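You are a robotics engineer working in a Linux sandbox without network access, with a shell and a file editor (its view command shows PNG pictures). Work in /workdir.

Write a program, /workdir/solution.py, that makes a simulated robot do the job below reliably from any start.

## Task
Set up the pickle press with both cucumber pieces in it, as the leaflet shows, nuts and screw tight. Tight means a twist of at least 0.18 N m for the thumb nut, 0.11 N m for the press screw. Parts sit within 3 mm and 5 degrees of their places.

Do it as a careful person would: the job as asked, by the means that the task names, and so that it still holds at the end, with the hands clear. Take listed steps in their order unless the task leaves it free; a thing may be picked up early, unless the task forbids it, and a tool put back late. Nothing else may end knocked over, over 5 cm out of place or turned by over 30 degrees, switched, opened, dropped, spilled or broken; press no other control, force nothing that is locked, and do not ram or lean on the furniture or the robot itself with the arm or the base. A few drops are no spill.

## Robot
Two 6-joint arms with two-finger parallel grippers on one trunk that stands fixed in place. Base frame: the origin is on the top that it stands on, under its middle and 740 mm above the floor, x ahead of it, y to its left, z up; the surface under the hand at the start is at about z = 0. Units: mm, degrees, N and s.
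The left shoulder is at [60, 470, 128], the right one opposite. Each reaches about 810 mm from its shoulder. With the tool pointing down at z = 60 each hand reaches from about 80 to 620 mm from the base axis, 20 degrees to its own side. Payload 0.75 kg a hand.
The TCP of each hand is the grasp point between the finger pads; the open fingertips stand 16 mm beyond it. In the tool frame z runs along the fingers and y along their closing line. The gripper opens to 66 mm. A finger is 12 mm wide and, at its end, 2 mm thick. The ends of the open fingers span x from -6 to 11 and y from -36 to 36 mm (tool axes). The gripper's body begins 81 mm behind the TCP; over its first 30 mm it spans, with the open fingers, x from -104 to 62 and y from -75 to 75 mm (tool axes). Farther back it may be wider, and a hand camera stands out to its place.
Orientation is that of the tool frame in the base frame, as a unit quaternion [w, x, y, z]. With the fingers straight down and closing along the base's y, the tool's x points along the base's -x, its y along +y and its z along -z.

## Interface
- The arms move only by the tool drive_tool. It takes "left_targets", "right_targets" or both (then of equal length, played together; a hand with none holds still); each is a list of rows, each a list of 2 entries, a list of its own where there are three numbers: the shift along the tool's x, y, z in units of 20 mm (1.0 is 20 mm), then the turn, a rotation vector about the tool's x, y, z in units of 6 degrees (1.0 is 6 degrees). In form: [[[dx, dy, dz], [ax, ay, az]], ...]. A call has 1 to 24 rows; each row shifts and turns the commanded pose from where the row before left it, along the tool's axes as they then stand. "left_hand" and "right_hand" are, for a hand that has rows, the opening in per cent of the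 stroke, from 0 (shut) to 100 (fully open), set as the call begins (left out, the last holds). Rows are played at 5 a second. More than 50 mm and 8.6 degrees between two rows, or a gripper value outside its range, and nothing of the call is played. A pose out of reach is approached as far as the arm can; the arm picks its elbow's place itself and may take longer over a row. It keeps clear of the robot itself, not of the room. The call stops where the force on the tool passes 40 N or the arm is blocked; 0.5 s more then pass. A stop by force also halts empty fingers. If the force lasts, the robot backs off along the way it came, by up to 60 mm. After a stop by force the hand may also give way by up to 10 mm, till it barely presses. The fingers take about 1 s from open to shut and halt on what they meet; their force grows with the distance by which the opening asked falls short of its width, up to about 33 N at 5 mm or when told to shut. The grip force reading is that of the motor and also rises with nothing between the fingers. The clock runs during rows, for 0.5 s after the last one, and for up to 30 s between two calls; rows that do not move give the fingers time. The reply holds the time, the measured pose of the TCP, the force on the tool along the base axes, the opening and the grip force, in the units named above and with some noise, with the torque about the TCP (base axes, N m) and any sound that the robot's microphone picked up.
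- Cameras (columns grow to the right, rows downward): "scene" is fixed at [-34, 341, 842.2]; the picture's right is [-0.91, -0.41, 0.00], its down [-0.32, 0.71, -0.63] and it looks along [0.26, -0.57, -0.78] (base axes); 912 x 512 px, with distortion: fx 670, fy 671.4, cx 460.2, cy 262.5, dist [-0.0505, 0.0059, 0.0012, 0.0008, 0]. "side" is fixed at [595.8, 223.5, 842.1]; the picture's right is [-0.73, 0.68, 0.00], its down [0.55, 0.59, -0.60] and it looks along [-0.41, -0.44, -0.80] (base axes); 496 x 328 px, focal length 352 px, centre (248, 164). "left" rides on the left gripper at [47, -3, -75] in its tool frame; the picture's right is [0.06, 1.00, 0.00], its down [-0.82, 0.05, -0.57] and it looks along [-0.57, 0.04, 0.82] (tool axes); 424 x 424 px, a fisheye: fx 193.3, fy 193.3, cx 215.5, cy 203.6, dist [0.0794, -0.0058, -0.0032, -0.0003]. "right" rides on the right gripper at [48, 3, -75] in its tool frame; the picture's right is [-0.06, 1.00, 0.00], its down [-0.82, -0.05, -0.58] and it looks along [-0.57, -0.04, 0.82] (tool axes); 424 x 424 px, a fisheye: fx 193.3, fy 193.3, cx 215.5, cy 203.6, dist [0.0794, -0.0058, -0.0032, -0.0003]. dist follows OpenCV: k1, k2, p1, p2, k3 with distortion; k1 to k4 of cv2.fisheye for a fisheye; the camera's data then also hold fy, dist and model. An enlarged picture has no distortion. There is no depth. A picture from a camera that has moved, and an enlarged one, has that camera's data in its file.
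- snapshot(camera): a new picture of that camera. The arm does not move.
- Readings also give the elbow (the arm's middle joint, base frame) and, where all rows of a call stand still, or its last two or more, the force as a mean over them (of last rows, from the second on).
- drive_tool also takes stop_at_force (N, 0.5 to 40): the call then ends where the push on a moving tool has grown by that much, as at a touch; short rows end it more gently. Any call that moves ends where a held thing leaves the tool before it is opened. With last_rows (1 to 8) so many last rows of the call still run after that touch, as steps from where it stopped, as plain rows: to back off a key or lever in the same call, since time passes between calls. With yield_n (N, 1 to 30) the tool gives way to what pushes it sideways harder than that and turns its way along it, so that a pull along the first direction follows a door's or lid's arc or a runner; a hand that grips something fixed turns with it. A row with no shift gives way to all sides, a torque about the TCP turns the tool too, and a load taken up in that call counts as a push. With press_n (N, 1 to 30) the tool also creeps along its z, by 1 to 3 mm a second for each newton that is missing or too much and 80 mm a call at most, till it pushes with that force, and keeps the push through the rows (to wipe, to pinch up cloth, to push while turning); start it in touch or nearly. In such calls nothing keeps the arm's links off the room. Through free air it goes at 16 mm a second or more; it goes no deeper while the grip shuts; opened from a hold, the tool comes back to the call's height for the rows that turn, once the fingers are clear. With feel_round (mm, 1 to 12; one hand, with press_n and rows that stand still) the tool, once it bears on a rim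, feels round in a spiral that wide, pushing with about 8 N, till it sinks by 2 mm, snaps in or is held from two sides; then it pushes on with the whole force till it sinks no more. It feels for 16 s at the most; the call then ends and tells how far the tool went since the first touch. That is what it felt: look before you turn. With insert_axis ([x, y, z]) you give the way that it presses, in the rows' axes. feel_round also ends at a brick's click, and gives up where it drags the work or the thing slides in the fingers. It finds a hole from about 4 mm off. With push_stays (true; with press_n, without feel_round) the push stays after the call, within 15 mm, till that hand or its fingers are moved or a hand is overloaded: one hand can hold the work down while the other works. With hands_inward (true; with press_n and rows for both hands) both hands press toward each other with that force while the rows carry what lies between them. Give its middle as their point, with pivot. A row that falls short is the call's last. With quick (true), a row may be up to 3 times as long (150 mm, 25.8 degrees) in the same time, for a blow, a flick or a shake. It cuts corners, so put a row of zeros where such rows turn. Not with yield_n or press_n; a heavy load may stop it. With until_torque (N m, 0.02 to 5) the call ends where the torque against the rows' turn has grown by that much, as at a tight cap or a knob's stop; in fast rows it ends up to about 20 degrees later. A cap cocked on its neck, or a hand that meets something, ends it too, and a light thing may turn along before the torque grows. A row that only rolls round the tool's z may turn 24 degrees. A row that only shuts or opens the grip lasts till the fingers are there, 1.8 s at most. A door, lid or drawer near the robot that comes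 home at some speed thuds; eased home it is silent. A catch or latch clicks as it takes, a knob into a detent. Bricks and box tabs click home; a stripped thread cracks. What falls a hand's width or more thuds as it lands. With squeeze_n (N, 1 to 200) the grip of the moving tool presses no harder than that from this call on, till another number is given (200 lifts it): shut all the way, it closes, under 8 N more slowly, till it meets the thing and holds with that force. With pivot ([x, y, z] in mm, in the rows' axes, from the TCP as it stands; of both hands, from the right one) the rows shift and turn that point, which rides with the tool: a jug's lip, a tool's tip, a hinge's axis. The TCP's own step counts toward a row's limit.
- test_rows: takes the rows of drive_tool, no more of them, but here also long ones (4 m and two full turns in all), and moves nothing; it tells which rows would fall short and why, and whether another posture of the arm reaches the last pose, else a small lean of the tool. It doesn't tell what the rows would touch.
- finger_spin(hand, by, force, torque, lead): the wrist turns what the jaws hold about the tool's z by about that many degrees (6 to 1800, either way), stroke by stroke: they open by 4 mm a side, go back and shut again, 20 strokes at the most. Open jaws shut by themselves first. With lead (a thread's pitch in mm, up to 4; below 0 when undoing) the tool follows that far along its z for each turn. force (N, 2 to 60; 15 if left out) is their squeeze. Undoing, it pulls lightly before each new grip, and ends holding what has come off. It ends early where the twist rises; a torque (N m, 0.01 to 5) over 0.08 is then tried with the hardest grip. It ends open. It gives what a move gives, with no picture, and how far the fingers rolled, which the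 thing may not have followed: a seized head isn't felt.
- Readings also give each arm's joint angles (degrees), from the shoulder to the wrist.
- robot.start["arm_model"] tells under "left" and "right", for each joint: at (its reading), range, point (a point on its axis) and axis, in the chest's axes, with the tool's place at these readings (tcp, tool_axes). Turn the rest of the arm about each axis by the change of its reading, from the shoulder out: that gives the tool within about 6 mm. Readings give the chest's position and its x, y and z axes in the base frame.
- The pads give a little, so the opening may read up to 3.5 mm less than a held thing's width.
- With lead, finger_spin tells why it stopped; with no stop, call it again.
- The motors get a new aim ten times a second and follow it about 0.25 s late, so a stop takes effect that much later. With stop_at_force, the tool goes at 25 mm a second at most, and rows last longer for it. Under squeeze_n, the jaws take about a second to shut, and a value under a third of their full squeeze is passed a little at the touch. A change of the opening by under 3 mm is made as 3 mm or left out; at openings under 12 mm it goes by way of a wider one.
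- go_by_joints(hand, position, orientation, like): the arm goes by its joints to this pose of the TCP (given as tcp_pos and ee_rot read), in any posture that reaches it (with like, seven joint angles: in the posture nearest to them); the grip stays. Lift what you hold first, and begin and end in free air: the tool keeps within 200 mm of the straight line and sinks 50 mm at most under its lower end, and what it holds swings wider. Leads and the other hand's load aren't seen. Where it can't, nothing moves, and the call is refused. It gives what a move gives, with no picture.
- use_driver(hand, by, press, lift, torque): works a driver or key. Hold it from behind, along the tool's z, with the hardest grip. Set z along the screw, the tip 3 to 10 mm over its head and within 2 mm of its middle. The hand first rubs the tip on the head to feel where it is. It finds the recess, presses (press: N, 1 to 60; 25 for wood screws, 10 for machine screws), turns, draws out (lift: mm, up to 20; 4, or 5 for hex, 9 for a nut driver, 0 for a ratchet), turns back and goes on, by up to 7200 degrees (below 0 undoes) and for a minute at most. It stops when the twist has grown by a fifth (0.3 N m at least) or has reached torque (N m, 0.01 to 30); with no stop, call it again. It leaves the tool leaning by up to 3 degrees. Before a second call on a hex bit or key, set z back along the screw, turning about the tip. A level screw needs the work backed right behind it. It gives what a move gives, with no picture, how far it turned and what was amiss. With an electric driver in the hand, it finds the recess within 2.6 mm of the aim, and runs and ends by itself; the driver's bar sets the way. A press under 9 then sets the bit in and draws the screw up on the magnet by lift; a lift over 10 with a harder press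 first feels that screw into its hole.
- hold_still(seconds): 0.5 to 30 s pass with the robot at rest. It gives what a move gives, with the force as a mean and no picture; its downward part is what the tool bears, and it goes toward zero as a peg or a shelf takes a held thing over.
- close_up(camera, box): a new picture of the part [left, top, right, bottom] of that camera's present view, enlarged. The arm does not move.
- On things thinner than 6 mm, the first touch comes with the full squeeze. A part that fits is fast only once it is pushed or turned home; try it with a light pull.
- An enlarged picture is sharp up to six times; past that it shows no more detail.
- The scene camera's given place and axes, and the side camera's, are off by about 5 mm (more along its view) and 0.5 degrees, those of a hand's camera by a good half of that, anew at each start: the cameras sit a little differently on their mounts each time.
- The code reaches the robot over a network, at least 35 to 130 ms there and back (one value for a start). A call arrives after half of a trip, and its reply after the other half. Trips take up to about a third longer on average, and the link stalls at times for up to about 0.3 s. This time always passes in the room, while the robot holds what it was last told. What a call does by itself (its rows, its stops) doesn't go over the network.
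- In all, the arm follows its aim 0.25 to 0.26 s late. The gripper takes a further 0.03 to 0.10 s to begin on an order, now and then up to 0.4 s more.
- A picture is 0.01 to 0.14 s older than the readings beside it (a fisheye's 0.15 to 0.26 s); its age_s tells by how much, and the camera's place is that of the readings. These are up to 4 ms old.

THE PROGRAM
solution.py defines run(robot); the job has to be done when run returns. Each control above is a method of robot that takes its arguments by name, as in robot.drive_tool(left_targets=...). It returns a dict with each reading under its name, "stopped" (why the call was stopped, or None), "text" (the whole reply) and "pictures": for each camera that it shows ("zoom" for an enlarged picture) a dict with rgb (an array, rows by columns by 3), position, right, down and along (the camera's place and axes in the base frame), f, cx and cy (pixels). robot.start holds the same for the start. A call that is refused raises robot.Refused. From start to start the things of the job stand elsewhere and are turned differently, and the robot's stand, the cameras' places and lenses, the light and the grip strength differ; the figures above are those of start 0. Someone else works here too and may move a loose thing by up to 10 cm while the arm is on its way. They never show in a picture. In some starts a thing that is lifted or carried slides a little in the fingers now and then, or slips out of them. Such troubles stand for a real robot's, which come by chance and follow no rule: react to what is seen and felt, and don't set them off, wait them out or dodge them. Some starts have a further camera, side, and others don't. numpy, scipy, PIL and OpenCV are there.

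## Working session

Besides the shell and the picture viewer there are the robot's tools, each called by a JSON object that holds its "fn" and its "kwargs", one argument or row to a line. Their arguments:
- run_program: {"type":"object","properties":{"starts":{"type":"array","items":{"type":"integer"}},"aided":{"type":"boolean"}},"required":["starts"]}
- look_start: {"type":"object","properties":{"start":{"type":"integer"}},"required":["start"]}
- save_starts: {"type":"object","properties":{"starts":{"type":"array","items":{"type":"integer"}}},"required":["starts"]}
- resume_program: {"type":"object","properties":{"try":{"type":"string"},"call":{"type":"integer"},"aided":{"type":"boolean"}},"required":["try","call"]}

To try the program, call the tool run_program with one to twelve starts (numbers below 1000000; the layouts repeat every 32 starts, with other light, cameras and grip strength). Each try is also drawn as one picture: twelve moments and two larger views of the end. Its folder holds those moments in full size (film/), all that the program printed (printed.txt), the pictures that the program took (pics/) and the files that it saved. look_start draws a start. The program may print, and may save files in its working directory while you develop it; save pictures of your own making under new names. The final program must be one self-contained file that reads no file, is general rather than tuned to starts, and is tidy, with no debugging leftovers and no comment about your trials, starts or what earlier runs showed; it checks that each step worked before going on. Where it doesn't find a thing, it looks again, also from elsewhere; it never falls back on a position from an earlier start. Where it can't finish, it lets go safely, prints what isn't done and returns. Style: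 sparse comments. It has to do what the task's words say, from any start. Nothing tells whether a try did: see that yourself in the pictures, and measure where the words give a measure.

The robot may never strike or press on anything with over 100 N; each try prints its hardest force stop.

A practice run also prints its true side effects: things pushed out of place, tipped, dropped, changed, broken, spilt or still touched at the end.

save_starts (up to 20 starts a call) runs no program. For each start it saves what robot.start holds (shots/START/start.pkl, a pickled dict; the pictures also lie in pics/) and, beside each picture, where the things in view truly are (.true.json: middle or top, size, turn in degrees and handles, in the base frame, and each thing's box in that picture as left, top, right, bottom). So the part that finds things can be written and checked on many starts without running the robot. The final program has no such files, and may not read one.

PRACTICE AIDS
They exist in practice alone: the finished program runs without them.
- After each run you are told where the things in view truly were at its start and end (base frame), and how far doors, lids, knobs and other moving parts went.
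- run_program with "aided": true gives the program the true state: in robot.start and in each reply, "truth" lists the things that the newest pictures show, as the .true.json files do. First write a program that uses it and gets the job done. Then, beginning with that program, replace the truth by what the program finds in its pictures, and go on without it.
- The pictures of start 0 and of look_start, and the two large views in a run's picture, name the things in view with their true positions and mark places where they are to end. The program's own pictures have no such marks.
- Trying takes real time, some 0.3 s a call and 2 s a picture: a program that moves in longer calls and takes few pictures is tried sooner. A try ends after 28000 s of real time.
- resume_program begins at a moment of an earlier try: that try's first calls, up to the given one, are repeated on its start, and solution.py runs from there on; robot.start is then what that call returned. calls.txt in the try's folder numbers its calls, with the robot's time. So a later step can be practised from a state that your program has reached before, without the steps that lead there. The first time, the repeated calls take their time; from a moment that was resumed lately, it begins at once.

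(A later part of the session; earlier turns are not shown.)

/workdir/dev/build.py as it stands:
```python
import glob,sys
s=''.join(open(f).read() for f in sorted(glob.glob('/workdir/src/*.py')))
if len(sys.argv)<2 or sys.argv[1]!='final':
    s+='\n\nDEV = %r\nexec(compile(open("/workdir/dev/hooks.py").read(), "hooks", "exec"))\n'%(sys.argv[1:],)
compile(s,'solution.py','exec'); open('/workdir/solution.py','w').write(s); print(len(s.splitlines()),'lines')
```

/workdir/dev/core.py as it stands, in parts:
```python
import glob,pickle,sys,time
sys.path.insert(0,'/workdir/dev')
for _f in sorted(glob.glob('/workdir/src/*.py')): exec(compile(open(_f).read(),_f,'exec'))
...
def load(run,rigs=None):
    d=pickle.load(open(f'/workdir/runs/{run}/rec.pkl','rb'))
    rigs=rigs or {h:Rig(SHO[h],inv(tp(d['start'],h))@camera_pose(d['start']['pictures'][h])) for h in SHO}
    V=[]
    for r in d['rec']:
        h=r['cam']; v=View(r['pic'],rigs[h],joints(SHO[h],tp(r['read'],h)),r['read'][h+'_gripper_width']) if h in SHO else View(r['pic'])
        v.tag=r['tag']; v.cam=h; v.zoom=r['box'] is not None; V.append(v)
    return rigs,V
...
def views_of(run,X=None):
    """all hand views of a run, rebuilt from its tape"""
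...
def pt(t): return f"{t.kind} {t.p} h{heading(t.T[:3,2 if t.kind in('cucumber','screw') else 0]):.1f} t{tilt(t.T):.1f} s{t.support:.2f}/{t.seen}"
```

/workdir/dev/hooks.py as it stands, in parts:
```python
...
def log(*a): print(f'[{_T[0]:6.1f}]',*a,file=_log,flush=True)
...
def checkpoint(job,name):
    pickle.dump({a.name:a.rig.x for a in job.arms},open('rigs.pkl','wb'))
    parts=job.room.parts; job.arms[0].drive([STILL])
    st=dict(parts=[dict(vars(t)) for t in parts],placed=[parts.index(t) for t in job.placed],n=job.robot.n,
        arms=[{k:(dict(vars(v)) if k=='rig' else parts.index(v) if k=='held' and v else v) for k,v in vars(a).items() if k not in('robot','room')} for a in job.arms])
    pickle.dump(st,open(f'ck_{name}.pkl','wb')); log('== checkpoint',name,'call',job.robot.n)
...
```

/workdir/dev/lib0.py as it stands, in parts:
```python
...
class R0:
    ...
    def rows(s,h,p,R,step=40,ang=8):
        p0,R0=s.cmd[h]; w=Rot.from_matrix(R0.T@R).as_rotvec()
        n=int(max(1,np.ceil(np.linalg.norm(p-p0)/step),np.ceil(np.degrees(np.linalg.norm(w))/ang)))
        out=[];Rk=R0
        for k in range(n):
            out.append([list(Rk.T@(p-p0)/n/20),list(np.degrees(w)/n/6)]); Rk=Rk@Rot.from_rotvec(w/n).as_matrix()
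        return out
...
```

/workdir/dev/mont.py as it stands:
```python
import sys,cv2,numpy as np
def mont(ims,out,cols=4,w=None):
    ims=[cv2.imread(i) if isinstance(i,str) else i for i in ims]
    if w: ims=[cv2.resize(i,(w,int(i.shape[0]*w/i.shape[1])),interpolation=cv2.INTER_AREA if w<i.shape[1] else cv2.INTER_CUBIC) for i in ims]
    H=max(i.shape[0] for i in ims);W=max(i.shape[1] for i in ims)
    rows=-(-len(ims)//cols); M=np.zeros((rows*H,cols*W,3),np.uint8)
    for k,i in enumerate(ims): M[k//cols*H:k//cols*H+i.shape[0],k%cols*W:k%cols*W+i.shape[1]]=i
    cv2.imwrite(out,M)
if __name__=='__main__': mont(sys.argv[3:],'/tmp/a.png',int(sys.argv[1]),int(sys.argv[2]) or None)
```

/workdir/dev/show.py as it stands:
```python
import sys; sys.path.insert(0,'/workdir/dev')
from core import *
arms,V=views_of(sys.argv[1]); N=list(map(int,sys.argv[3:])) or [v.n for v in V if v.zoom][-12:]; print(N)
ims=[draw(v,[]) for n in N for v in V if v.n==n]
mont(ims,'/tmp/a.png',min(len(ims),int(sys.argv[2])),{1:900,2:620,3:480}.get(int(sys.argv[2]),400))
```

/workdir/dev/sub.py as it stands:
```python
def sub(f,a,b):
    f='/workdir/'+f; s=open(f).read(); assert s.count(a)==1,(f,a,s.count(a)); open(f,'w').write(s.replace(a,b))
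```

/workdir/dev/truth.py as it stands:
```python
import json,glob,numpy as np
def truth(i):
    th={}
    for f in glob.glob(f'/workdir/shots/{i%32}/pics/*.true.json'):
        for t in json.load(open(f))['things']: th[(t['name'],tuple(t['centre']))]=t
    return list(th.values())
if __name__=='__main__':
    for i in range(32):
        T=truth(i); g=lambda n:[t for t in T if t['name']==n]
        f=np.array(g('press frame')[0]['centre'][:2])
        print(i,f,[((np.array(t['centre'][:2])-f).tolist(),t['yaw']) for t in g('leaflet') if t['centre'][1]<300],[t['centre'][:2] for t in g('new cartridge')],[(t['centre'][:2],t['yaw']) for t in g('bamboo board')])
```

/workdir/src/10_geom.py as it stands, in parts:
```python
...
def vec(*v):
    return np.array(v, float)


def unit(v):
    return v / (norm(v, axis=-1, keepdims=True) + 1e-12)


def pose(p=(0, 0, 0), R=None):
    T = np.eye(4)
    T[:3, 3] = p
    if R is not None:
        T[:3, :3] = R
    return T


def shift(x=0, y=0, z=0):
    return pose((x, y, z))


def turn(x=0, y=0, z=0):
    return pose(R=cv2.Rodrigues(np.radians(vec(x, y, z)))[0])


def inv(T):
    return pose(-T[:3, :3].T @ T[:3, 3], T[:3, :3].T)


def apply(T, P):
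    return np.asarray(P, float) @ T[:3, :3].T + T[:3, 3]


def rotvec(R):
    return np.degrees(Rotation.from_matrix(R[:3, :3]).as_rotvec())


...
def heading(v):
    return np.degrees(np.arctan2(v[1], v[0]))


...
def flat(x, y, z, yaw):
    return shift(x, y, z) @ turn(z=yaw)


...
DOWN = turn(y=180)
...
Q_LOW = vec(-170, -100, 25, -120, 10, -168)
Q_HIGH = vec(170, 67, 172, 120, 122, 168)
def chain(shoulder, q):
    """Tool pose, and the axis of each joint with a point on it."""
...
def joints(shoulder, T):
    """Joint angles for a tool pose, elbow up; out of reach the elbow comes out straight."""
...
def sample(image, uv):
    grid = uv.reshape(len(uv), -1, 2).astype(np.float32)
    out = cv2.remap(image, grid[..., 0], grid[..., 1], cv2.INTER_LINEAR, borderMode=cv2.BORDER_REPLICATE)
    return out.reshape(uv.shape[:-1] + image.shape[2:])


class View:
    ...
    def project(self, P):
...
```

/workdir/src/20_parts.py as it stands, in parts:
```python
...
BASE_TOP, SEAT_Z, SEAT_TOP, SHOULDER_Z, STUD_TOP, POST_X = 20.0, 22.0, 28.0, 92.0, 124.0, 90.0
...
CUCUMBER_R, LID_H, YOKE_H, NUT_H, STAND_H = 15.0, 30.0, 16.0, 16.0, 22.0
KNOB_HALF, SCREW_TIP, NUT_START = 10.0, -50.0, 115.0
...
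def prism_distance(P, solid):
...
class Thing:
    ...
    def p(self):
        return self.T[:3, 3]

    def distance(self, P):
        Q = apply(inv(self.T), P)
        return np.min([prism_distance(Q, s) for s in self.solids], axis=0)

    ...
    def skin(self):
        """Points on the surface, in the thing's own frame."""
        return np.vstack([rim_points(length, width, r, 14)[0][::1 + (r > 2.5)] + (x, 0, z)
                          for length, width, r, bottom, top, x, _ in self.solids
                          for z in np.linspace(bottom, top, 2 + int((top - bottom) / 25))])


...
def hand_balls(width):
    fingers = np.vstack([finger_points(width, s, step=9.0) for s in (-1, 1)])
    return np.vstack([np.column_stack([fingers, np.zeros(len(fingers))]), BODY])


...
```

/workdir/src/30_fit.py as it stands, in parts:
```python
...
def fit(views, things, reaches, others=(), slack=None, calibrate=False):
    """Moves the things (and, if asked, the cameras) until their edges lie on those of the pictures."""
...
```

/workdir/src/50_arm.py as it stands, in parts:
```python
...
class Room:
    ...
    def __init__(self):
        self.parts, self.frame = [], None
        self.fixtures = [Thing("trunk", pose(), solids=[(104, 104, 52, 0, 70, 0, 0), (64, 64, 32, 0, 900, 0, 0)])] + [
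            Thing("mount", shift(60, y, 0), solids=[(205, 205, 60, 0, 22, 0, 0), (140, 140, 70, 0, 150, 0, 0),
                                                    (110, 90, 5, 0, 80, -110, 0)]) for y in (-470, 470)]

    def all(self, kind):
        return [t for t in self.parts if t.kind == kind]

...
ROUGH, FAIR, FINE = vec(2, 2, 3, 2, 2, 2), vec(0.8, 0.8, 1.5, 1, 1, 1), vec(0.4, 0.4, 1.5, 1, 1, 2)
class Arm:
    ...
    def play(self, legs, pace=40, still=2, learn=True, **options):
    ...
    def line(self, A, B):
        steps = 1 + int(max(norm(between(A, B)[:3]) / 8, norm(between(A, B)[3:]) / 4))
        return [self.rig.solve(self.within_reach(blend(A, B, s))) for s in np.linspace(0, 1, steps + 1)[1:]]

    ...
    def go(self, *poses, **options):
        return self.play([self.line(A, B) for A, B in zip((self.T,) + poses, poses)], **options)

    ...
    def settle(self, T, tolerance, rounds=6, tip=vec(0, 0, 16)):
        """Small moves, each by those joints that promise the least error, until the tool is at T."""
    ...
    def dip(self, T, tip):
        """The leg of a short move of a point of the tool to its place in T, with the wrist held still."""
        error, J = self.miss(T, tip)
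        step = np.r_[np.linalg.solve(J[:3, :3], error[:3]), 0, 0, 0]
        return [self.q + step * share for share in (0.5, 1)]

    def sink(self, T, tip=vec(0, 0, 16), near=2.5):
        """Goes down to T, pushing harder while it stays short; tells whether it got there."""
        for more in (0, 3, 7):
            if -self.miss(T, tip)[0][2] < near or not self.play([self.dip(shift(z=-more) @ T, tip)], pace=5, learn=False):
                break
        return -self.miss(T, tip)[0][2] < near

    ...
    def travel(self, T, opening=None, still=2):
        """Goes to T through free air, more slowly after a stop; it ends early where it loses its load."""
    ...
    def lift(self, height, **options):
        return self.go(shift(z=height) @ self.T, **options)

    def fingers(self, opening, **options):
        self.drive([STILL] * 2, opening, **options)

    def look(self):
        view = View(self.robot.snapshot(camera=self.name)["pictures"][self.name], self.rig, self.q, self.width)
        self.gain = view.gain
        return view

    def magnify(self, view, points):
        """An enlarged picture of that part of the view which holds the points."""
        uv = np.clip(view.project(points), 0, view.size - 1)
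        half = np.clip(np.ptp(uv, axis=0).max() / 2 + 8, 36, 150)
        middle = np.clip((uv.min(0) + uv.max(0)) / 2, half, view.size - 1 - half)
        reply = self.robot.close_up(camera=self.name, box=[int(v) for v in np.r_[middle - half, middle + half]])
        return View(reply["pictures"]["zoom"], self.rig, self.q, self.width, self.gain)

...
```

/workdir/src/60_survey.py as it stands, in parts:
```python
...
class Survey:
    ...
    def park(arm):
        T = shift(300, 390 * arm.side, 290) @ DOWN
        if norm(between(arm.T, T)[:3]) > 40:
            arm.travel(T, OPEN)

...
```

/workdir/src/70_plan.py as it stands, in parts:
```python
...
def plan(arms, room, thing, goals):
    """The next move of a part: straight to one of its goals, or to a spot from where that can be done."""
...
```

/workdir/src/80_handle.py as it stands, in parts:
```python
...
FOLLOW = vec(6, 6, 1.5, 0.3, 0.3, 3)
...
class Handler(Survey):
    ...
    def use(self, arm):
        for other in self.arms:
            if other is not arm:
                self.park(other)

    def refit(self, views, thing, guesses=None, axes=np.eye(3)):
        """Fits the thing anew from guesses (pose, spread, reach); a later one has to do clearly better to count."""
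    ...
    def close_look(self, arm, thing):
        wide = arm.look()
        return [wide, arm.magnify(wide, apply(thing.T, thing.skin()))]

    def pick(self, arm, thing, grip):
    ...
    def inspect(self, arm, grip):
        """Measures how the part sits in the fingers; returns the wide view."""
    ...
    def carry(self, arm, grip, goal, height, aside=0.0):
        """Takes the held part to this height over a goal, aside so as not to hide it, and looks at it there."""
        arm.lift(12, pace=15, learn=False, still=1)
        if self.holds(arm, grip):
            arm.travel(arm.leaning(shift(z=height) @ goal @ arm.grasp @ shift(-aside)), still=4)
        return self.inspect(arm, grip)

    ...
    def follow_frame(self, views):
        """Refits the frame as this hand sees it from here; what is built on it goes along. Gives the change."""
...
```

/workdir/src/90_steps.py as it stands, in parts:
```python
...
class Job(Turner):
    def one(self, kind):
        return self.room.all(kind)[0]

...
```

View /tmp/a.png

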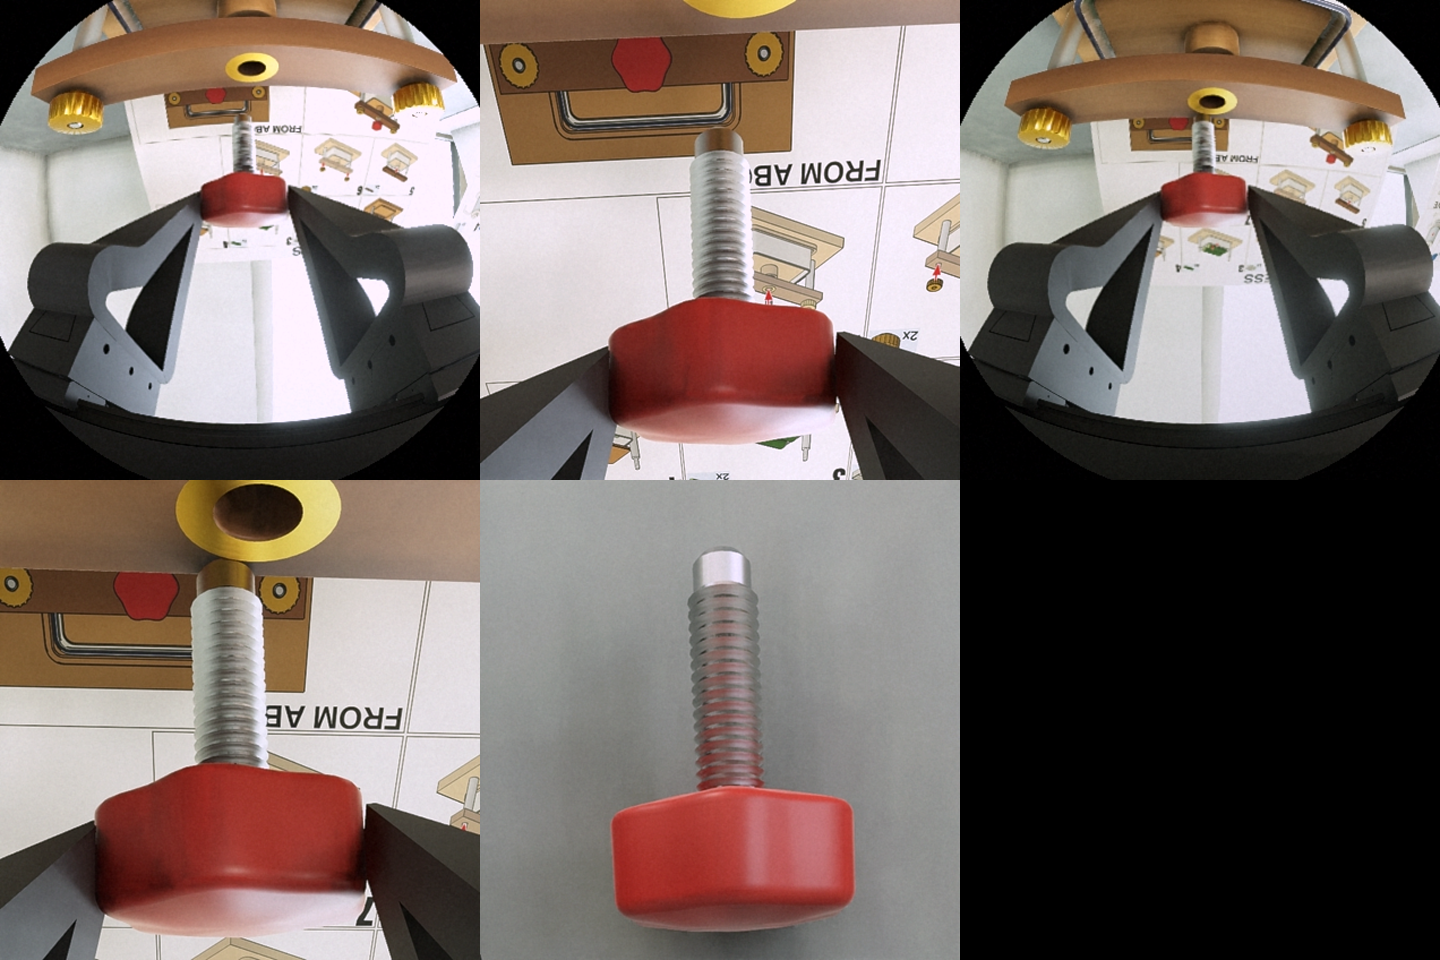

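```bash
cd /workdir && cat > dev/x.py <<'E'
room=job.room; screw=job.one('screw'); yoke=job.one('yoke')
arm=job.arms[0]; job.park(arm); rng=np.random.default_rng(0); out=[]
A=chain(arm.shoulder,arm.aim)[0]
while len(out)<260:
    r,a=rng.uniform(105,215),rng.uniform(-20,105)
    T=flat(60+r*np.cos(np.radians(a)),-470+r*np.sin(np.radians(a)),rng.uniform(15,45),rng.uniform(0,360))@DOWN@turn(y=rng.choice([0,0,16,-16,28,-28,38]))
    q=joints(arm.shoulder,T)
    if not (np.all(q>Q_LOW) and np.all(q<Q_HIGH)): continue
    b=hand_balls(50.); g=(room.fixtures[1].distance(apply(T,b[:,:3]))-b[:,3]).min()
    if not -5<g<45: continue
    far=shift(*unit((T[:3,3]-arm.shoulder)*(1,1,0))*90+(0,0,60))@T
    qf=joints(arm.shoulder,far); rows=[]; P=A
    for B in [chain(arm.shoulder,arm.aim+(qf-arm.aim)*s)[0] for s in (.33,.66,1)]+[T]:
        S=inv(P)@B; P=B; rows.append([(S[:3,3]/20).tolist(),(rotvec(S)/6).tolist()])
    out.append((T,q,g,robot.r.test_rows(right_targets=rows)['text']))
pickle.dump(out,open('probe.pkl','wb'))
def tru(): log('     TRUE',[(x['centre'],x['yaw'],x['tilt'],x['foot_top_z']) for x in _TR if x['name'] in('yoke bar','press screw')])
def truetip():
    x=[x for x in _TR if x['name']=='press screw'][0]; ax=(turn(z=x['yaw'])@turn(y=x['tilt']))[:3,2]; return vec(*x['centre'])-30*ax,ax
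goals=[room.frame.T @ flat(0,0,SHOULDER_Z+YOKE_H-SCREW_TIP-10,yaw) for yaw in range(0,360,15)]
m=plan(job.arms,room,screw,goals); arm,grip,goal=m.arm,m.grip,m.goal
grip=grip._replace(G=grip.G@shift(z=-7))
job.pick(arm,screw,grip); g0=arm.grasp
arm.lift(15); job.close_look(arm,screw); tru()
wide=job.carry(arm,grip,goal,30); log(arm.q); tru(); 
goal=job.follow_frame([wide])@goal
job.refit([wide],yoke,[(yoke.T,FOLLOW,5),(yoke.T,FOLLOW*2,16)]); goal[:2,3]=yoke.p[:2]
arm.go(shift(z=22)@goal@arm.grasp,still=4); wide=job.inspect(arm,grip); tru()
z=arm.magnify(wide,apply(goal,[(x,y,SCREW_TIP+10+h) for x in(-14,14) for y in (-14,14) for h in(0,14)]))
job.refit([wide,z],yoke,[(yoke.T,FOLLOW,4)]); goal[:2,3]=yoke.p[:2]
log('tip est',apply(screw.T,(0,0,-50)),screw.T[:3,2],'true',truetip())
checkpoint(job,'stand_screw')
E
python3 dev/build.py x 023_start37 tighten_nuts
```

```text
1580 lines
```

{"fn": "resume_program", "kwargs": {
  "try": "023_start37",
  "call": 394,
  "aided": true
}}

```text
start 37: the program ran to its end; ended at 698 s after 281 calls; force stops 0; side effects: none; picture: runs/027_start37/film.png
truly, at the start (base frame, mm): enamel dish middle [410.0, 156.0, 25.0], turned 107.0 degrees; cucumber piece middle [94.0, 45.0, 15.0], turned 126.0 degrees; cucumber piece middle [284.0, 94.0, 21.0], turned -75.0 degrees; drop lid middle [410.0, -412.0, 15.0], turned -34.0 degrees; yoke bar middle [243.0, -107.0, 8.0], turned -102.0 degrees; thumb nut middle [168.0, -105.0, 8.0], turned 65.0 degrees; thumb nut middle [80.0, -204.0, 8.0], turned -10.0 degrees; press screw middle [192.0, -330.0, 21.0], turned 123.0 degrees; press frame middle [395.0, -120.0, 62.0], turned -90.0 degrees; bamboo board middle [254.0, 86.0, 5.0], turned -75.0 degrees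; screw stand middle [300.0, -298.0, 11.0], turned -90.0 degrees; new cartridge middle [335.0, 300.0, 38.0], turned 90.0 degrees; leaflet middle [609.0, -51.0, 133.0], turned -92.0 degrees; lock knob middle [355.0, 470.0, 159.0], turned -90.0 degrees; sealing collar middle [355.0, 470.0, 116.0], turned -90.0 degrees; filter housing middle [355.0, 470.0, 87.0], turned 90.0 degrees
truly, at the end (base frame, mm): enamel dish middle [393.0, -116.0, 47.0], turned 88.0 degrees; drop lid middle [394.0, -116.0, 71.0], turned 87.0 degrees; yoke bar middle [392.0, -116.0, 100.0], turned -92.0 degrees; thumb nut middle [390.0, -205.0, 116.0], turned 0.0 degrees; thumb nut middle [396.0, -26.0, 116.0], turned -74.0 degrees; press screw middle [482.0, -94.0, 30.0], turned -17.0 degrees; lock knob middle [355.0, 470.0, 159.0], turned -90.0 degrees; filter housing middle [355.0, 470.0, 87.0], turned 90.0 degrees; stained cartridge middle [355.0, 470.0, 70.0], turned 90.0 degrees; new cartridge middle [335.0, 300.0, 38.0], turned 90.0 degrees; screw stand middle [300.0, -298.0, 11.0], turned -90.0 degrees; leaflet middle [614.0, 500.0, 133.0], turned -90.0 degrees; steel tray middle [335.0, 660.0, 14.0], turned -90.0 degrees; press frame middle [393.0, -115.0, 62.0], turned -92.0 degrees; bamboo board middle [254.0, 87.0, 5.0], turned -75.0 degrees
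```

```bash
cd /workdir && cat runs/027_start37/log.txt | cut -c1-250 | head -30; cat > /tmp/t3.py <<'E'
import sys; sys.path.insert(0,'/workdir/dev')
from core import *
import collections,re
P=pickle.load(open('runs/027_start37/probe.pkl','rb'))
print(P[0][3]); print(collections.Counter(re.sub(r'[-\d.]+','N',p[3])[:150] for p in P).most_common(8))
E
python3 /tmp/t3.py
```

```text
[ 655.0] PLAN screw [ 204.6  -347.97   20.8 ] right final=True cost 1.7 lean 29 G [-1.41  0.    2.65] goal [ 400.18 -121.79  148.19]
[ 676.0]   refit #398 True screw [ 206.24 -348.46   20.15] h-56.6 t93.7 s0.78/94 TRUE [192.0, -330.0, 21.0] 123.0
[ 680.4]   picked #401 w 40.6 off [ 1.34  0.03 -0.3  -0.27 -0.03 -0.13]
[ 681.5]      TRUE [([392.0, -116.0, 100.0], -92.0, 0, [92.0, 108.0]), ([195.0, -329.0, 36.0], -150.0, 90, [15.0, 57.0])]
[ 690.0]   refit #409 True screw [ 405.35 -123.39  177.91] h-0.9 t6.4 s0.86/85 TRUE [397.0, -123.0, 159.0] -176.0
[ 690.0]   inspect #409 w 40.6 off [-0.56 -0.61  7.92  0.34  5.76  0.34] screw [ 405.35 -123.39  177.91] h-0.9 t6.4 s0.86/85 TRUE [397.0, -123.0, 159.0] -176.0
[ 690.0] [ 65.25   9.39 106.41 -70.6   57.17 103.31]
[ 690.0]      TRUE [([392.0, -116.0, 100.0], -92.0, 0, [92.0, 108.0]), ([397.0, -123.0, 159.0], -176.0, 3, [128.0, 191.0])]
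[ 690.0]   refit #409 True frame [ 398.13 -122.95   -1.28] h92.1 t0.3 s0.56/25 TRUE [393.0, -115.0, 62.0] -92.0
[ 690.0]   refit #409 True yoke [ 394.23 -115.     91.37] h87.7 t0.4 s0.69/101 TRUE [392.0, -116.0, 100.0] -92.0
[ 692.5]   refit #412 True screw [ 393.6  -115.37  166.15] h-20.3 t0.8 s0.79/83 TRUE [386.0, -116.0, 147.0] -174.0
[ 692.5]   inspect #412 w 40.6 off [-0.84 -0.63  8.05  0.25  5.67  0.7 ] screw [ 393.6  -115.37  166.15] h-20.3 t0.8 s0.79/83 TRUE [386.0, -116.0, 147.0] -174.0
[ 692.5]      TRUE [([392.0, -116.0, 100.0], -92.0, 0, [92.0, 108.0]), ([386.0, -116.0, 147.0], -174.0, 9, [114.0, 180.0])]
[ 692.5]   refit #413 True yoke [ 394.   -114.61   91.84] h87.7 t0.4 s0.77/159 TRUE [392.0, -116.0, 100.0] -92.0
[ 692.5] tip est [ 392.94 -115.12  116.15] [ 0.01 -0.    1.  ] true (array([ 390.67, -115.51,  117.37]), array([-0.16, -0.02,  0.99]))
[ 693.8] == checkpoint stand_screw call 414
[ 698.3]   > drive_tool 415 | heard: thud
[ 698.3] wall 67
every row is in reach
[("right hand would fall short: row N (row N: the arm would meet the robot's body; short by N mm and N degrees; no clear posture reaches the last pose fr", 146), ('every row is in reach', 114)]
```

```bash
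cd /workdir && cat > /tmp/t3.py <<'E'
import sys; sys.path.insert(0,'/workdir/dev')
from core import *
import re
from scipy.optimize import differential_evolution
P=pickle.load(open('runs/027_start37/probe.pkl','rb'))
bad=np.array(['short' in p[3] for p in P]); g=np.array([p[2] for p in P])
short=np.array([float((re.findall(r'short by ([\d.]+) mm',p[3])or[0])[-1]) for p in P])
import collections; print(collections.Counter(re.findall(r'short: ([^(]*)',p[3])[0] for p in P if 'short' in p[3]))
for lo in range(-5,45,5): s=(g>=lo)&(g<lo+5); print(lo,s.sum(),bad[s].sum(),short[s].max())
B=[(apply(p[0],hand_balls(66.)[:,:3])-(60,-470,0),hand_balls(66.)[:,3]) for p in P]
C=np.array([b[0] for b in B]); r=B[0][1]; Q=np.array([p[1] for p in P])
def gap(x):
    a=prism_distance(C-(x[7],0,0),(x[0],x[1],min(x[2],x[0]/2,x[1]/2),-50,x[3],0,0)); b=prism_distance(C,(x[4],x[4],x[4]/2,-50,x[5],0,0))
    return (np.minimum(a,b)-r).min(1)-x[6]
def cost(x): G=gap(x); return np.where(bad,np.maximum(0,G+1),np.maximum(0,1-G)).clip(0,15).sum()
res=differential_evolution(cost,[(150,330),(150,330),(1,150),(0,150),(80,260),(50,400),(0,30),(-40,40)],maxiter=60,popsize=10,seed=1,tol=1e-3)
print(res.x,res.fun); G=gap(res.x); print('wrong',((G>0)==bad).sum(),np.sort(G[bad])[-8:],np.sort(G[~bad])[:8])
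E
python3 /tmp/t3.py
```

```text
Counter({'row 4 ': 146})
-5 32 32 67.0
0 33 30 37.0
5 22 20 41.0
10 26 21 26.0
15 29 20 22.0
20 27 16 16.0
25 22 4 9.0
30 22 3 14.0
35 26 0 0.0
40 21 0 0.0
[213.19 207.69  86.53  90.6  103.33 160.74   1.04   0.4 ] 46.81300557533346
wrong 14 [-0.27 -0.25 -0.03  0.09  0.51  1.27  1.53  2.33] [-5.99 -4.71 -3.01 -2.58 -2.06 -1.9  -1.49 -0.69]
```

```bash
cd /workdir && python3 - <<'E'
import sys; sys.path.insert(0,'dev')
from sub import sub
sub('src/50_arm.py',"[(205, 205, 60, 0, 22, 0, 0), (140, 140, 70, 0, 150, 0, 0),","[(216, 212, 85, 0, 93, 0, 0), (140, 140, 70, 0, 160, 0, 0),")
E
cat > dev/x.py <<'E'
room=job.room; screw=job.one('screw'); yoke=job.one('yoke'); arm=job.arms[0]
def tru(): log('     TRUE',[(x['centre'],x['yaw'],x['tilt'],x['foot_top_z']) for x in _TR if x['name'] in('yoke bar','press screw')])
def shot(): v=arm.look(); arm.magnify(v,apply(screw.T,screw.skin())); tru(); log('  est',screw.p,apply(screw.T,(0,0,-50)),arm.force,robot.n)
tip=vec(392.9,-115.1,116.3); R=(turn(z=-174)@turn(y=9)@turn(z=174))[:3,:3]@screw.T[:3,:3]
screw.T=pose(tip+50*R[:,2],R); arm.grasp=inv(screw.T)@arm.T
goal=flat(394,-114.8,158,heading(screw.T[:3,0])); tp=apply(inv(arm.grasp),(0,0,-50))
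arm.go(shift(z=8)@goal@arm.grasp,pace=15); arm.settle(shift(z=5)@goal@arm.grasp,FINE*1.5,tip=tp); shot()
for d in (5,10,15,20):
    ok=arm.sink(shift(z=-d)@goal@arm.grasp,tp,2); shot()
    if not ok: break
arm.play([arm.dip(shift(z=0)@arm.T,tp)],learn=False); shot()
checkpoint(job,'stand_screw')
arm.held=None; arm.fingers(52); shot(); arm.fingers(66); shot()
arm.go(arm.T@shift(z=-45),pace=20,learn=False); shot()
arm.lift(40)
T=flat(*goal[:2,3],screw.p[2]+60,heading(goal[:3,3]-arm.shoulder))@DOWN
arm.travel(T,still=4); shot()
arm.go(T@shift(-40,0,0),still=4); shot()
checkpoint(job,'drive_screw')
E
python3 dev/build.py x 027_start37 stand_screw
```

```text
1580 lines
```

{"fn": "resume_program", "kwargs": {
  "try": "027_start37",
  "call": 414,
  "aided": true
}}

```text
start 37: the program ran to its end; ended at 691 s after 32 calls; force stops 1, the hardest at 42 N; side effects: none; picture: runs/028_start37/film.png
truly, at the start (base frame, mm): enamel dish middle [410.0, 156.0, 25.0], turned 107.0 degrees; cucumber piece middle [94.0, 45.0, 15.0], turned 126.0 degrees; cucumber piece middle [284.0, 94.0, 21.0], turned -75.0 degrees; drop lid middle [410.0, -412.0, 15.0], turned -34.0 degrees; yoke bar middle [243.0, -107.0, 8.0], turned -102.0 degrees; thumb nut middle [168.0, -105.0, 8.0], turned 65.0 degrees; thumb nut middle [80.0, -204.0, 8.0], turned -10.0 degrees; press screw middle [192.0, -330.0, 21.0], turned 123.0 degrees; press frame middle [395.0, -120.0, 62.0], turned -90.0 degrees; bamboo board middle [254.0, 86.0, 5.0], turned -75.0 degrees; screw stand middle [300.0, -298.0, 11.0], turned -90.0 degrees; new cartridge middle [335.0, 300.0, 38.0], turned 90.0 degrees; leaflet middle [609.0, -51.0, 133.0], turned -92.0 degrees; lock knob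 middle [355.0, 470.0, 159.0], turned -90.0 degrees; sealing collar middle [355.0, 470.0, 116.0], turned -90.0 degrees; filter housing middle [355.0, 470.0, 87.0], turned 90.0 degrees
truly, at the end (base frame, mm): enamel dish middle [393.0, -116.0, 47.0], turned 88.0 degrees; drop lid middle [394.0, -116.0, 71.0], turned 87.0 degrees; yoke bar middle [392.0, -116.0, 100.0], turned -92.0 degrees; thumb nut middle [390.0, -205.0, 116.0], turned 0.0 degrees; thumb nut middle [396.0, -25.0, 116.0], turned -74.0 degrees; press screw middle [192.0, -330.0, 21.0], turned 123.0 degrees; lock knob middle [355.0, 470.0, 159.0], turned -90.0 degrees; screw stand middle [300.0, -298.0, 11.0], turned -90.0 degrees; press frame middle [393.0, -115.0, 62.0], turned -92.0 degrees; filter housing middle [355.0, 470.0, 87.0], turned 90.0 degrees; stained cartridge middle [355.0, 470.0, 70.0], turned 90.0 degrees; new cartridge middle [335.0, 300.0, 38.0], turned 90.0 degrees; bamboo board middle [254.0, 87.0, 5.0], turned -75.0 degrees; leaflet middle [609.0, -51.0, 133.0], turned -92.0 degrees; leaflet middle [614.0, 500.0, 133.0], turned -90.0 degrees; steel tray middle [335.0, 660.0, 14.0], turned -90.0 degrees
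```

```bash
cd /workdir && tail -4 runs/027_start37/calls.txt | cut -c1-150
```

```text
672 692.7 s close_up
673 692.9 s close_up
674 693.8 s drive_tool
675 698.3 s drive_tool
```

{"fn": "resume_program", "kwargs": {
  "try": "027_start37",
  "call": 674,
  "aided": true
}}

```text
start 37: the program ran to its end; ended at 724 s after 34 calls; force stops 0; side effects: none; picture: runs/029_start37/film.png
truly, at the start (base frame, mm): enamel dish middle [410.0, 156.0, 25.0], turned 107.0 degrees; cucumber piece middle [94.0, 45.0, 15.0], turned 126.0 degrees; cucumber piece middle [284.0, 94.0, 21.0], turned -75.0 degrees; drop lid middle [410.0, -412.0, 15.0], turned -34.0 degrees; yoke bar middle [243.0, -107.0, 8.0], turned -102.0 degrees; thumb nut middle [168.0, -105.0, 8.0], turned 65.0 degrees; thumb nut middle [80.0, -204.0, 8.0], turned -10.0 degrees; press screw middle [192.0, -330.0, 21.0], turned 123.0 degrees; press frame middle [395.0, -120.0, 62.0], turned -90.0 degrees; bamboo board middle [254.0, 86.0, 5.0], turned -75.0 degrees; screw stand middle [300.0, -298.0, 11.0], turned -90.0 degrees; new cartridge middle [335.0, 300.0, 38.0], turned 90.0 degrees; leaflet middle [609.0, -51.0, 133.0], turned -92.0 degrees; lock knob middle [355.0, 470.0, 159.0], turned -90.0 degrees; sealing collar middle [355.0, 470.0, 116.0], turned -90.0 degrees; filter housing middle [355.0, 470.0, 87.0], turned 90.0 degrees
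truly, at the end (base frame, mm): enamel dish middle [395.0, -116.0, 47.0], turned 88.0 degrees; cucumber piece middle [371.0, -126.0, 41.0], turned -90.0 degrees; drop lid middle [395.0, -116.0, 71.0], turned 88.0 degrees; yoke bar middle [394.0, -116.0, 100.0], turned -91.0 degrees; thumb nut middle [393.0, -205.0, 116.0], turned 1.0 degrees; thumb nut middle [397.0, -25.0, 116.0], turned -74.0 degrees; press screw middle [394.0, -116.0, 133.0], turned -174.0 degrees; lock knob middle [355.0, 470.0, 159.0], turned -90.0 degrees; filter housing middle [355.0, 470.0, 87.0], turned 90.0 degrees; stained cartridge middle [355.0, 470.0, 70.0], turned 90.0 degrees; new cartridge middle [335.0, 300.0, 38.0], turned 90.0 degrees; screw stand middle [300.0, -298.0, 11.0], turned -90.0 degrees; leaflet middle [614.0, 500.0, 133.0], turned -90.0 degrees; steel tray middle [335.0, 660.0, 14.0], turned -90.0 degrees; press frame middle [395.0, -115.0, 62.0], turned -91.0 degrees; bamboo board middle [254.0, 87.0, 5.0], turned -75.0 degrees
```

```bash
cd /workdir; cat runs/029_start37/log.txt | cut -c1-200 | head -50
```

```text
[ 696.6]   settle [ 1.25  1.67 -3.19] -> [ 0.28 -0.51 -1.06 -0.12 -0.23  0.28] 1 True
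[ 696.6]      TRUE [([392.0, -116.0, 100.0], -92.0, 0, [92.0, 108.0]), ([392.0, -114.0, 145.0], -174.0, 1, [114.0, 175.0])]
[ 696.6]   est [ 393.93 -114.4   164.06] [ 393.72 -114.29  114.06] [-2.8 -3.5 -0.2] 418
[ 698.4]   sink True [-1.62 -0.31 -1.61] F [-3.9 -5.5  1.1]
[ 698.4]      TRUE [([392.0, -116.0, 100.0], -92.0, 0, [92.0, 108.0]), ([394.0, -114.0, 135.0], -174.0, 2, [105.0, 166.0])]
[ 698.4]   est [ 396.18 -113.73  154.61] [ 395.62 -114.49  104.61] [-3.9 -5.5  1.1] 421
[ 703.1]   sink False [-2.38  2.05 -3.93] F [ -9.6 -14.   10.4]
[ 703.1]      TRUE [([394.0, -116.0, 100.0], -91.0, 0, [92.0, 108.0]), ([394.0, -116.0, 133.0], -173.0, 0, [103.0, 163.0])]
[ 703.1]   est [ 396.72 -116.36  151.92] [ 396.38 -116.85  101.93] [ -9.6 -14.   10.4] 426
[ 704.5]      TRUE [([394.0, -116.0, 100.0], -91.0, 0, [92.0, 108.0]), ([394.0, -116.0, 133.0], -174.0, 0, [103.0, 163.0])]
[ 704.5]   est [ 396.75 -116.28  151.96] [ 396.74 -116.73  101.96] [ -9.1 -11.7  10.3] 429
[ 705.4] == checkpoint stand_screw call 430
[ 707.4]      TRUE [([394.0, -116.0, 100.0], -91.0, 0, [92.0, 108.0]), ([394.0, -116.0, 133.0], -174.0, 0, [103.0, 163.0])]
[ 707.4]   est [ 396.76 -116.17  151.95] [ 396.76 -116.65  101.96] [-0.4 -0.9 -0.2] 433
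[ 708.8]      TRUE [([394.0, -116.0, 100.0], -91.0, 0, [92.0, 108.0]), ([394.0, -116.0, 133.0], -174.0, 0, [103.0, 163.0])]
[ 708.8]   est [ 396.76 -116.17  151.95] [ 396.76 -116.65  101.96] [-0.3 -1.3 -0.5] 436
[ 710.7]      TRUE [([394.0, -116.0, 100.0], -91.0, 0, [92.0, 108.0]), ([394.0, -116.0, 133.0], -174.0, 0, [103.0, 163.0])]
[ 710.7]   est [ 396.76 -116.17  151.95] [ 396.76 -116.65  101.96] [ 1.8  5.  -0.1] 439
[ 717.1]      TRUE [([394.0, -116.0, 100.0], -91.0, 0, [92.0, 108.0]), ([394.0, -116.0, 133.0], -174.0, 0, [103.0, 163.0])]
[ 717.1]   est [ 396.76 -116.17  151.95] [ 396.76 -116.65  101.96] [5.7 6.9 2.7] 443
[ 719.3]      TRUE [([394.0, -116.0, 100.0], -91.0, 0, [92.0, 108.0]), ([394.0, -116.0, 133.0], -174.0, 0, [103.0, 163.0])]
[ 719.3]   est [ 396.76 -116.17  151.95] [ 396.76 -116.65  101.96] [-7.  -8.1 -5.1] 446
[ 720.3] == checkpoint drive_screw call 447
[ 723.5] wall 31
```

```bash
cd /workdir && python3 dev/show.py 029_start37 3 417 418 426 436 439 446; cp /tmp/a.png /tmp/b.png;  python3 dev/show.py 029_start37 2 443 442
```

```text
[417, 418, 426, 436, 439, 446]
[443, 442]
```

View /tmp/b.png

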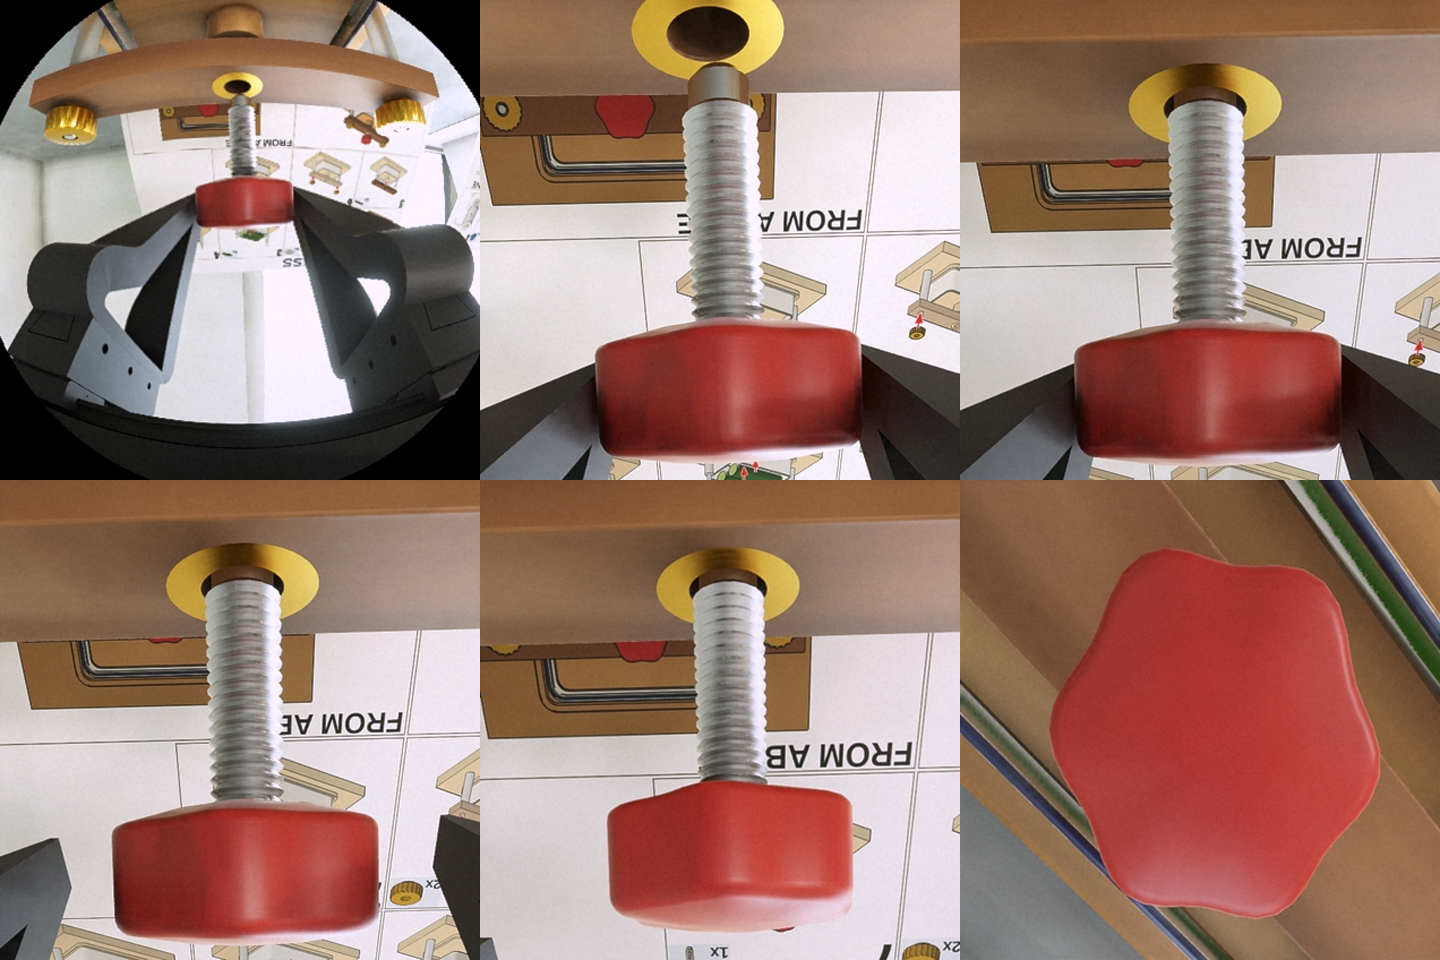

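View /tmp/a.png

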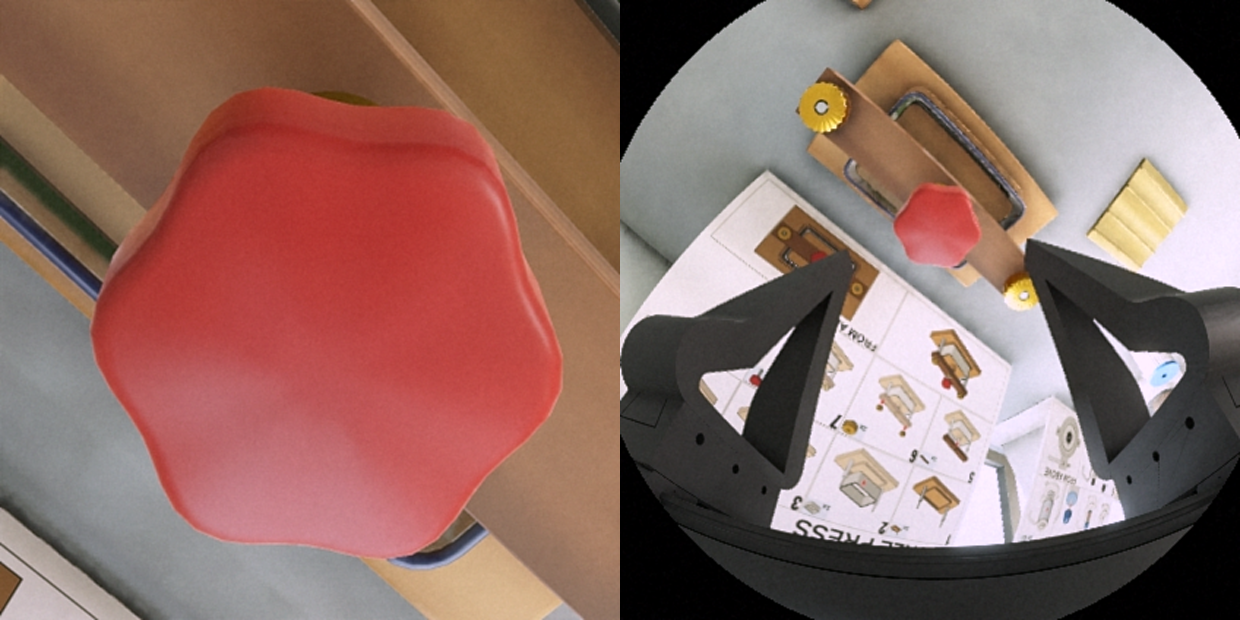

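```bash
cd /workdir && cat > /tmp/t3.py <<'E'
import sys; sys.path.insert(0,'/workdir/dev')
from core import *
import matplotlib; matplotlib.use('Agg')
E
python3 /tmp/t3.py 2>&1 | tail -1; cat > /tmp/t3.py <<'E'
import sys; sys.path.insert(0,'/workdir/dev')
from core import *
arms,V=views_of('029_start37'); D={v.n:v for v in V}
ims=[]
for a in (435,438,442,445):
    y=Thing('yoke',flat(395.5,-115,92,89),FOLLOW); s=Thing('screw',flat(395.5,-115,153,0))
    fit([D[a],D[a+1]],[y],(6,3,2,1.2),[s]); print(pt(y),D[a].origin)
    v=D[a+1]; c=y.p+(0,0,61)
    if a<440:
        d=unit((c-v.origin)*(1,1,0)); e=np.cross(d,(0,0,1)); out=[]
        for off in (0,-19.7):
            u,z=np.meshgrid(np.arange(-25,25,.1),np.arange(15,-55,-.1)); im=np.clip(sample(v.rgb,v.project(c+off*d+u[...,None]*e+z[...,None]*vec(0,0,1))),0,255).astype(np.uint8)[...,::-1].copy()
            for k in range(0,700,50): cv2.line(im,(0,k),(500,k),(255,255,0),1); cv2.putText(im,str(15-k//10),(2,k+14),0,.45,(255,0,0))
            for k in range(0,500,50): cv2.line(im,(k,0),(k,700),(255,255,0),1)
            out.append(im)
        if a==435: ims+=out
        else: ims+=out[:1]
    else:
        ph,r=np.meshgrid(np.radians(np.arange(0,360,5.)),np.arange(15,25,.05),indexing='ij')
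        for h in (7,8):
            P=c+np.dstack([r*np.cos(ph),r*np.sin(ph),0*r+h]); px=sample(v.rgb,v.project(P)); red=px[...,0]-px[...,1]
            R=r[0][(red[:,4:]-red[:,:-4]).argmin(1)+2]; p=ph[:,0]; A=np.column_stack([p*0+1,np.cos(p),np.sin(p),np.cos(6*p),np.sin(6*p)]); k=np.ones(len(p),bool)
            for _ in range(5): x=np.linalg.lstsq(A[k],R[k],rcond=None)[0]; k=abs(A@x-R)<max(.3,np.percentile(abs(A@x-R),70))
            print(h,x,np.hypot(*x[3:]),np.std((A@x-R)[k]))
cv2.imwrite('/tmp/a.png',np.hstack(ims))
E
python3 /tmp/t3.py
```

```text
ModuleNotFoundError: No module named 'matplotlib'
yoke [ 395.95 -115.2    91.43] h88.6 t0.2 s0.64/146 [ 299.1  -112.92  157.59]
yoke [ 396.09 -115.1    91.33] h88.6 t0.2 s0.66/150 [ 261.35 -111.7   180.17]
yoke [ 395.6  -115.78   91.91] h88.8 t0.0 s0.38/56 [ 357.83 -151.26  291.03]
7 [20.93 -0.09 -0.21  0.95  0.75] 1.2049004736062123 0.19099282067136877
8 [20.86 -0.47 -0.59  0.95  0.67] 1.1622406912382606 0.24393876116168922
yoke [ 395.52 -115.19   92.17] h88.5 t0.0 s0.36/48 [ 385.28 -120.91  291.95]
7 [20.59  0.03 -0.66  1.    0.73] 1.2345685275412452 0.11935337833885204
8 [20.44 -0.04 -0.69  0.99  0.72] 1.2276740423508135 0.1254147535321242
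```

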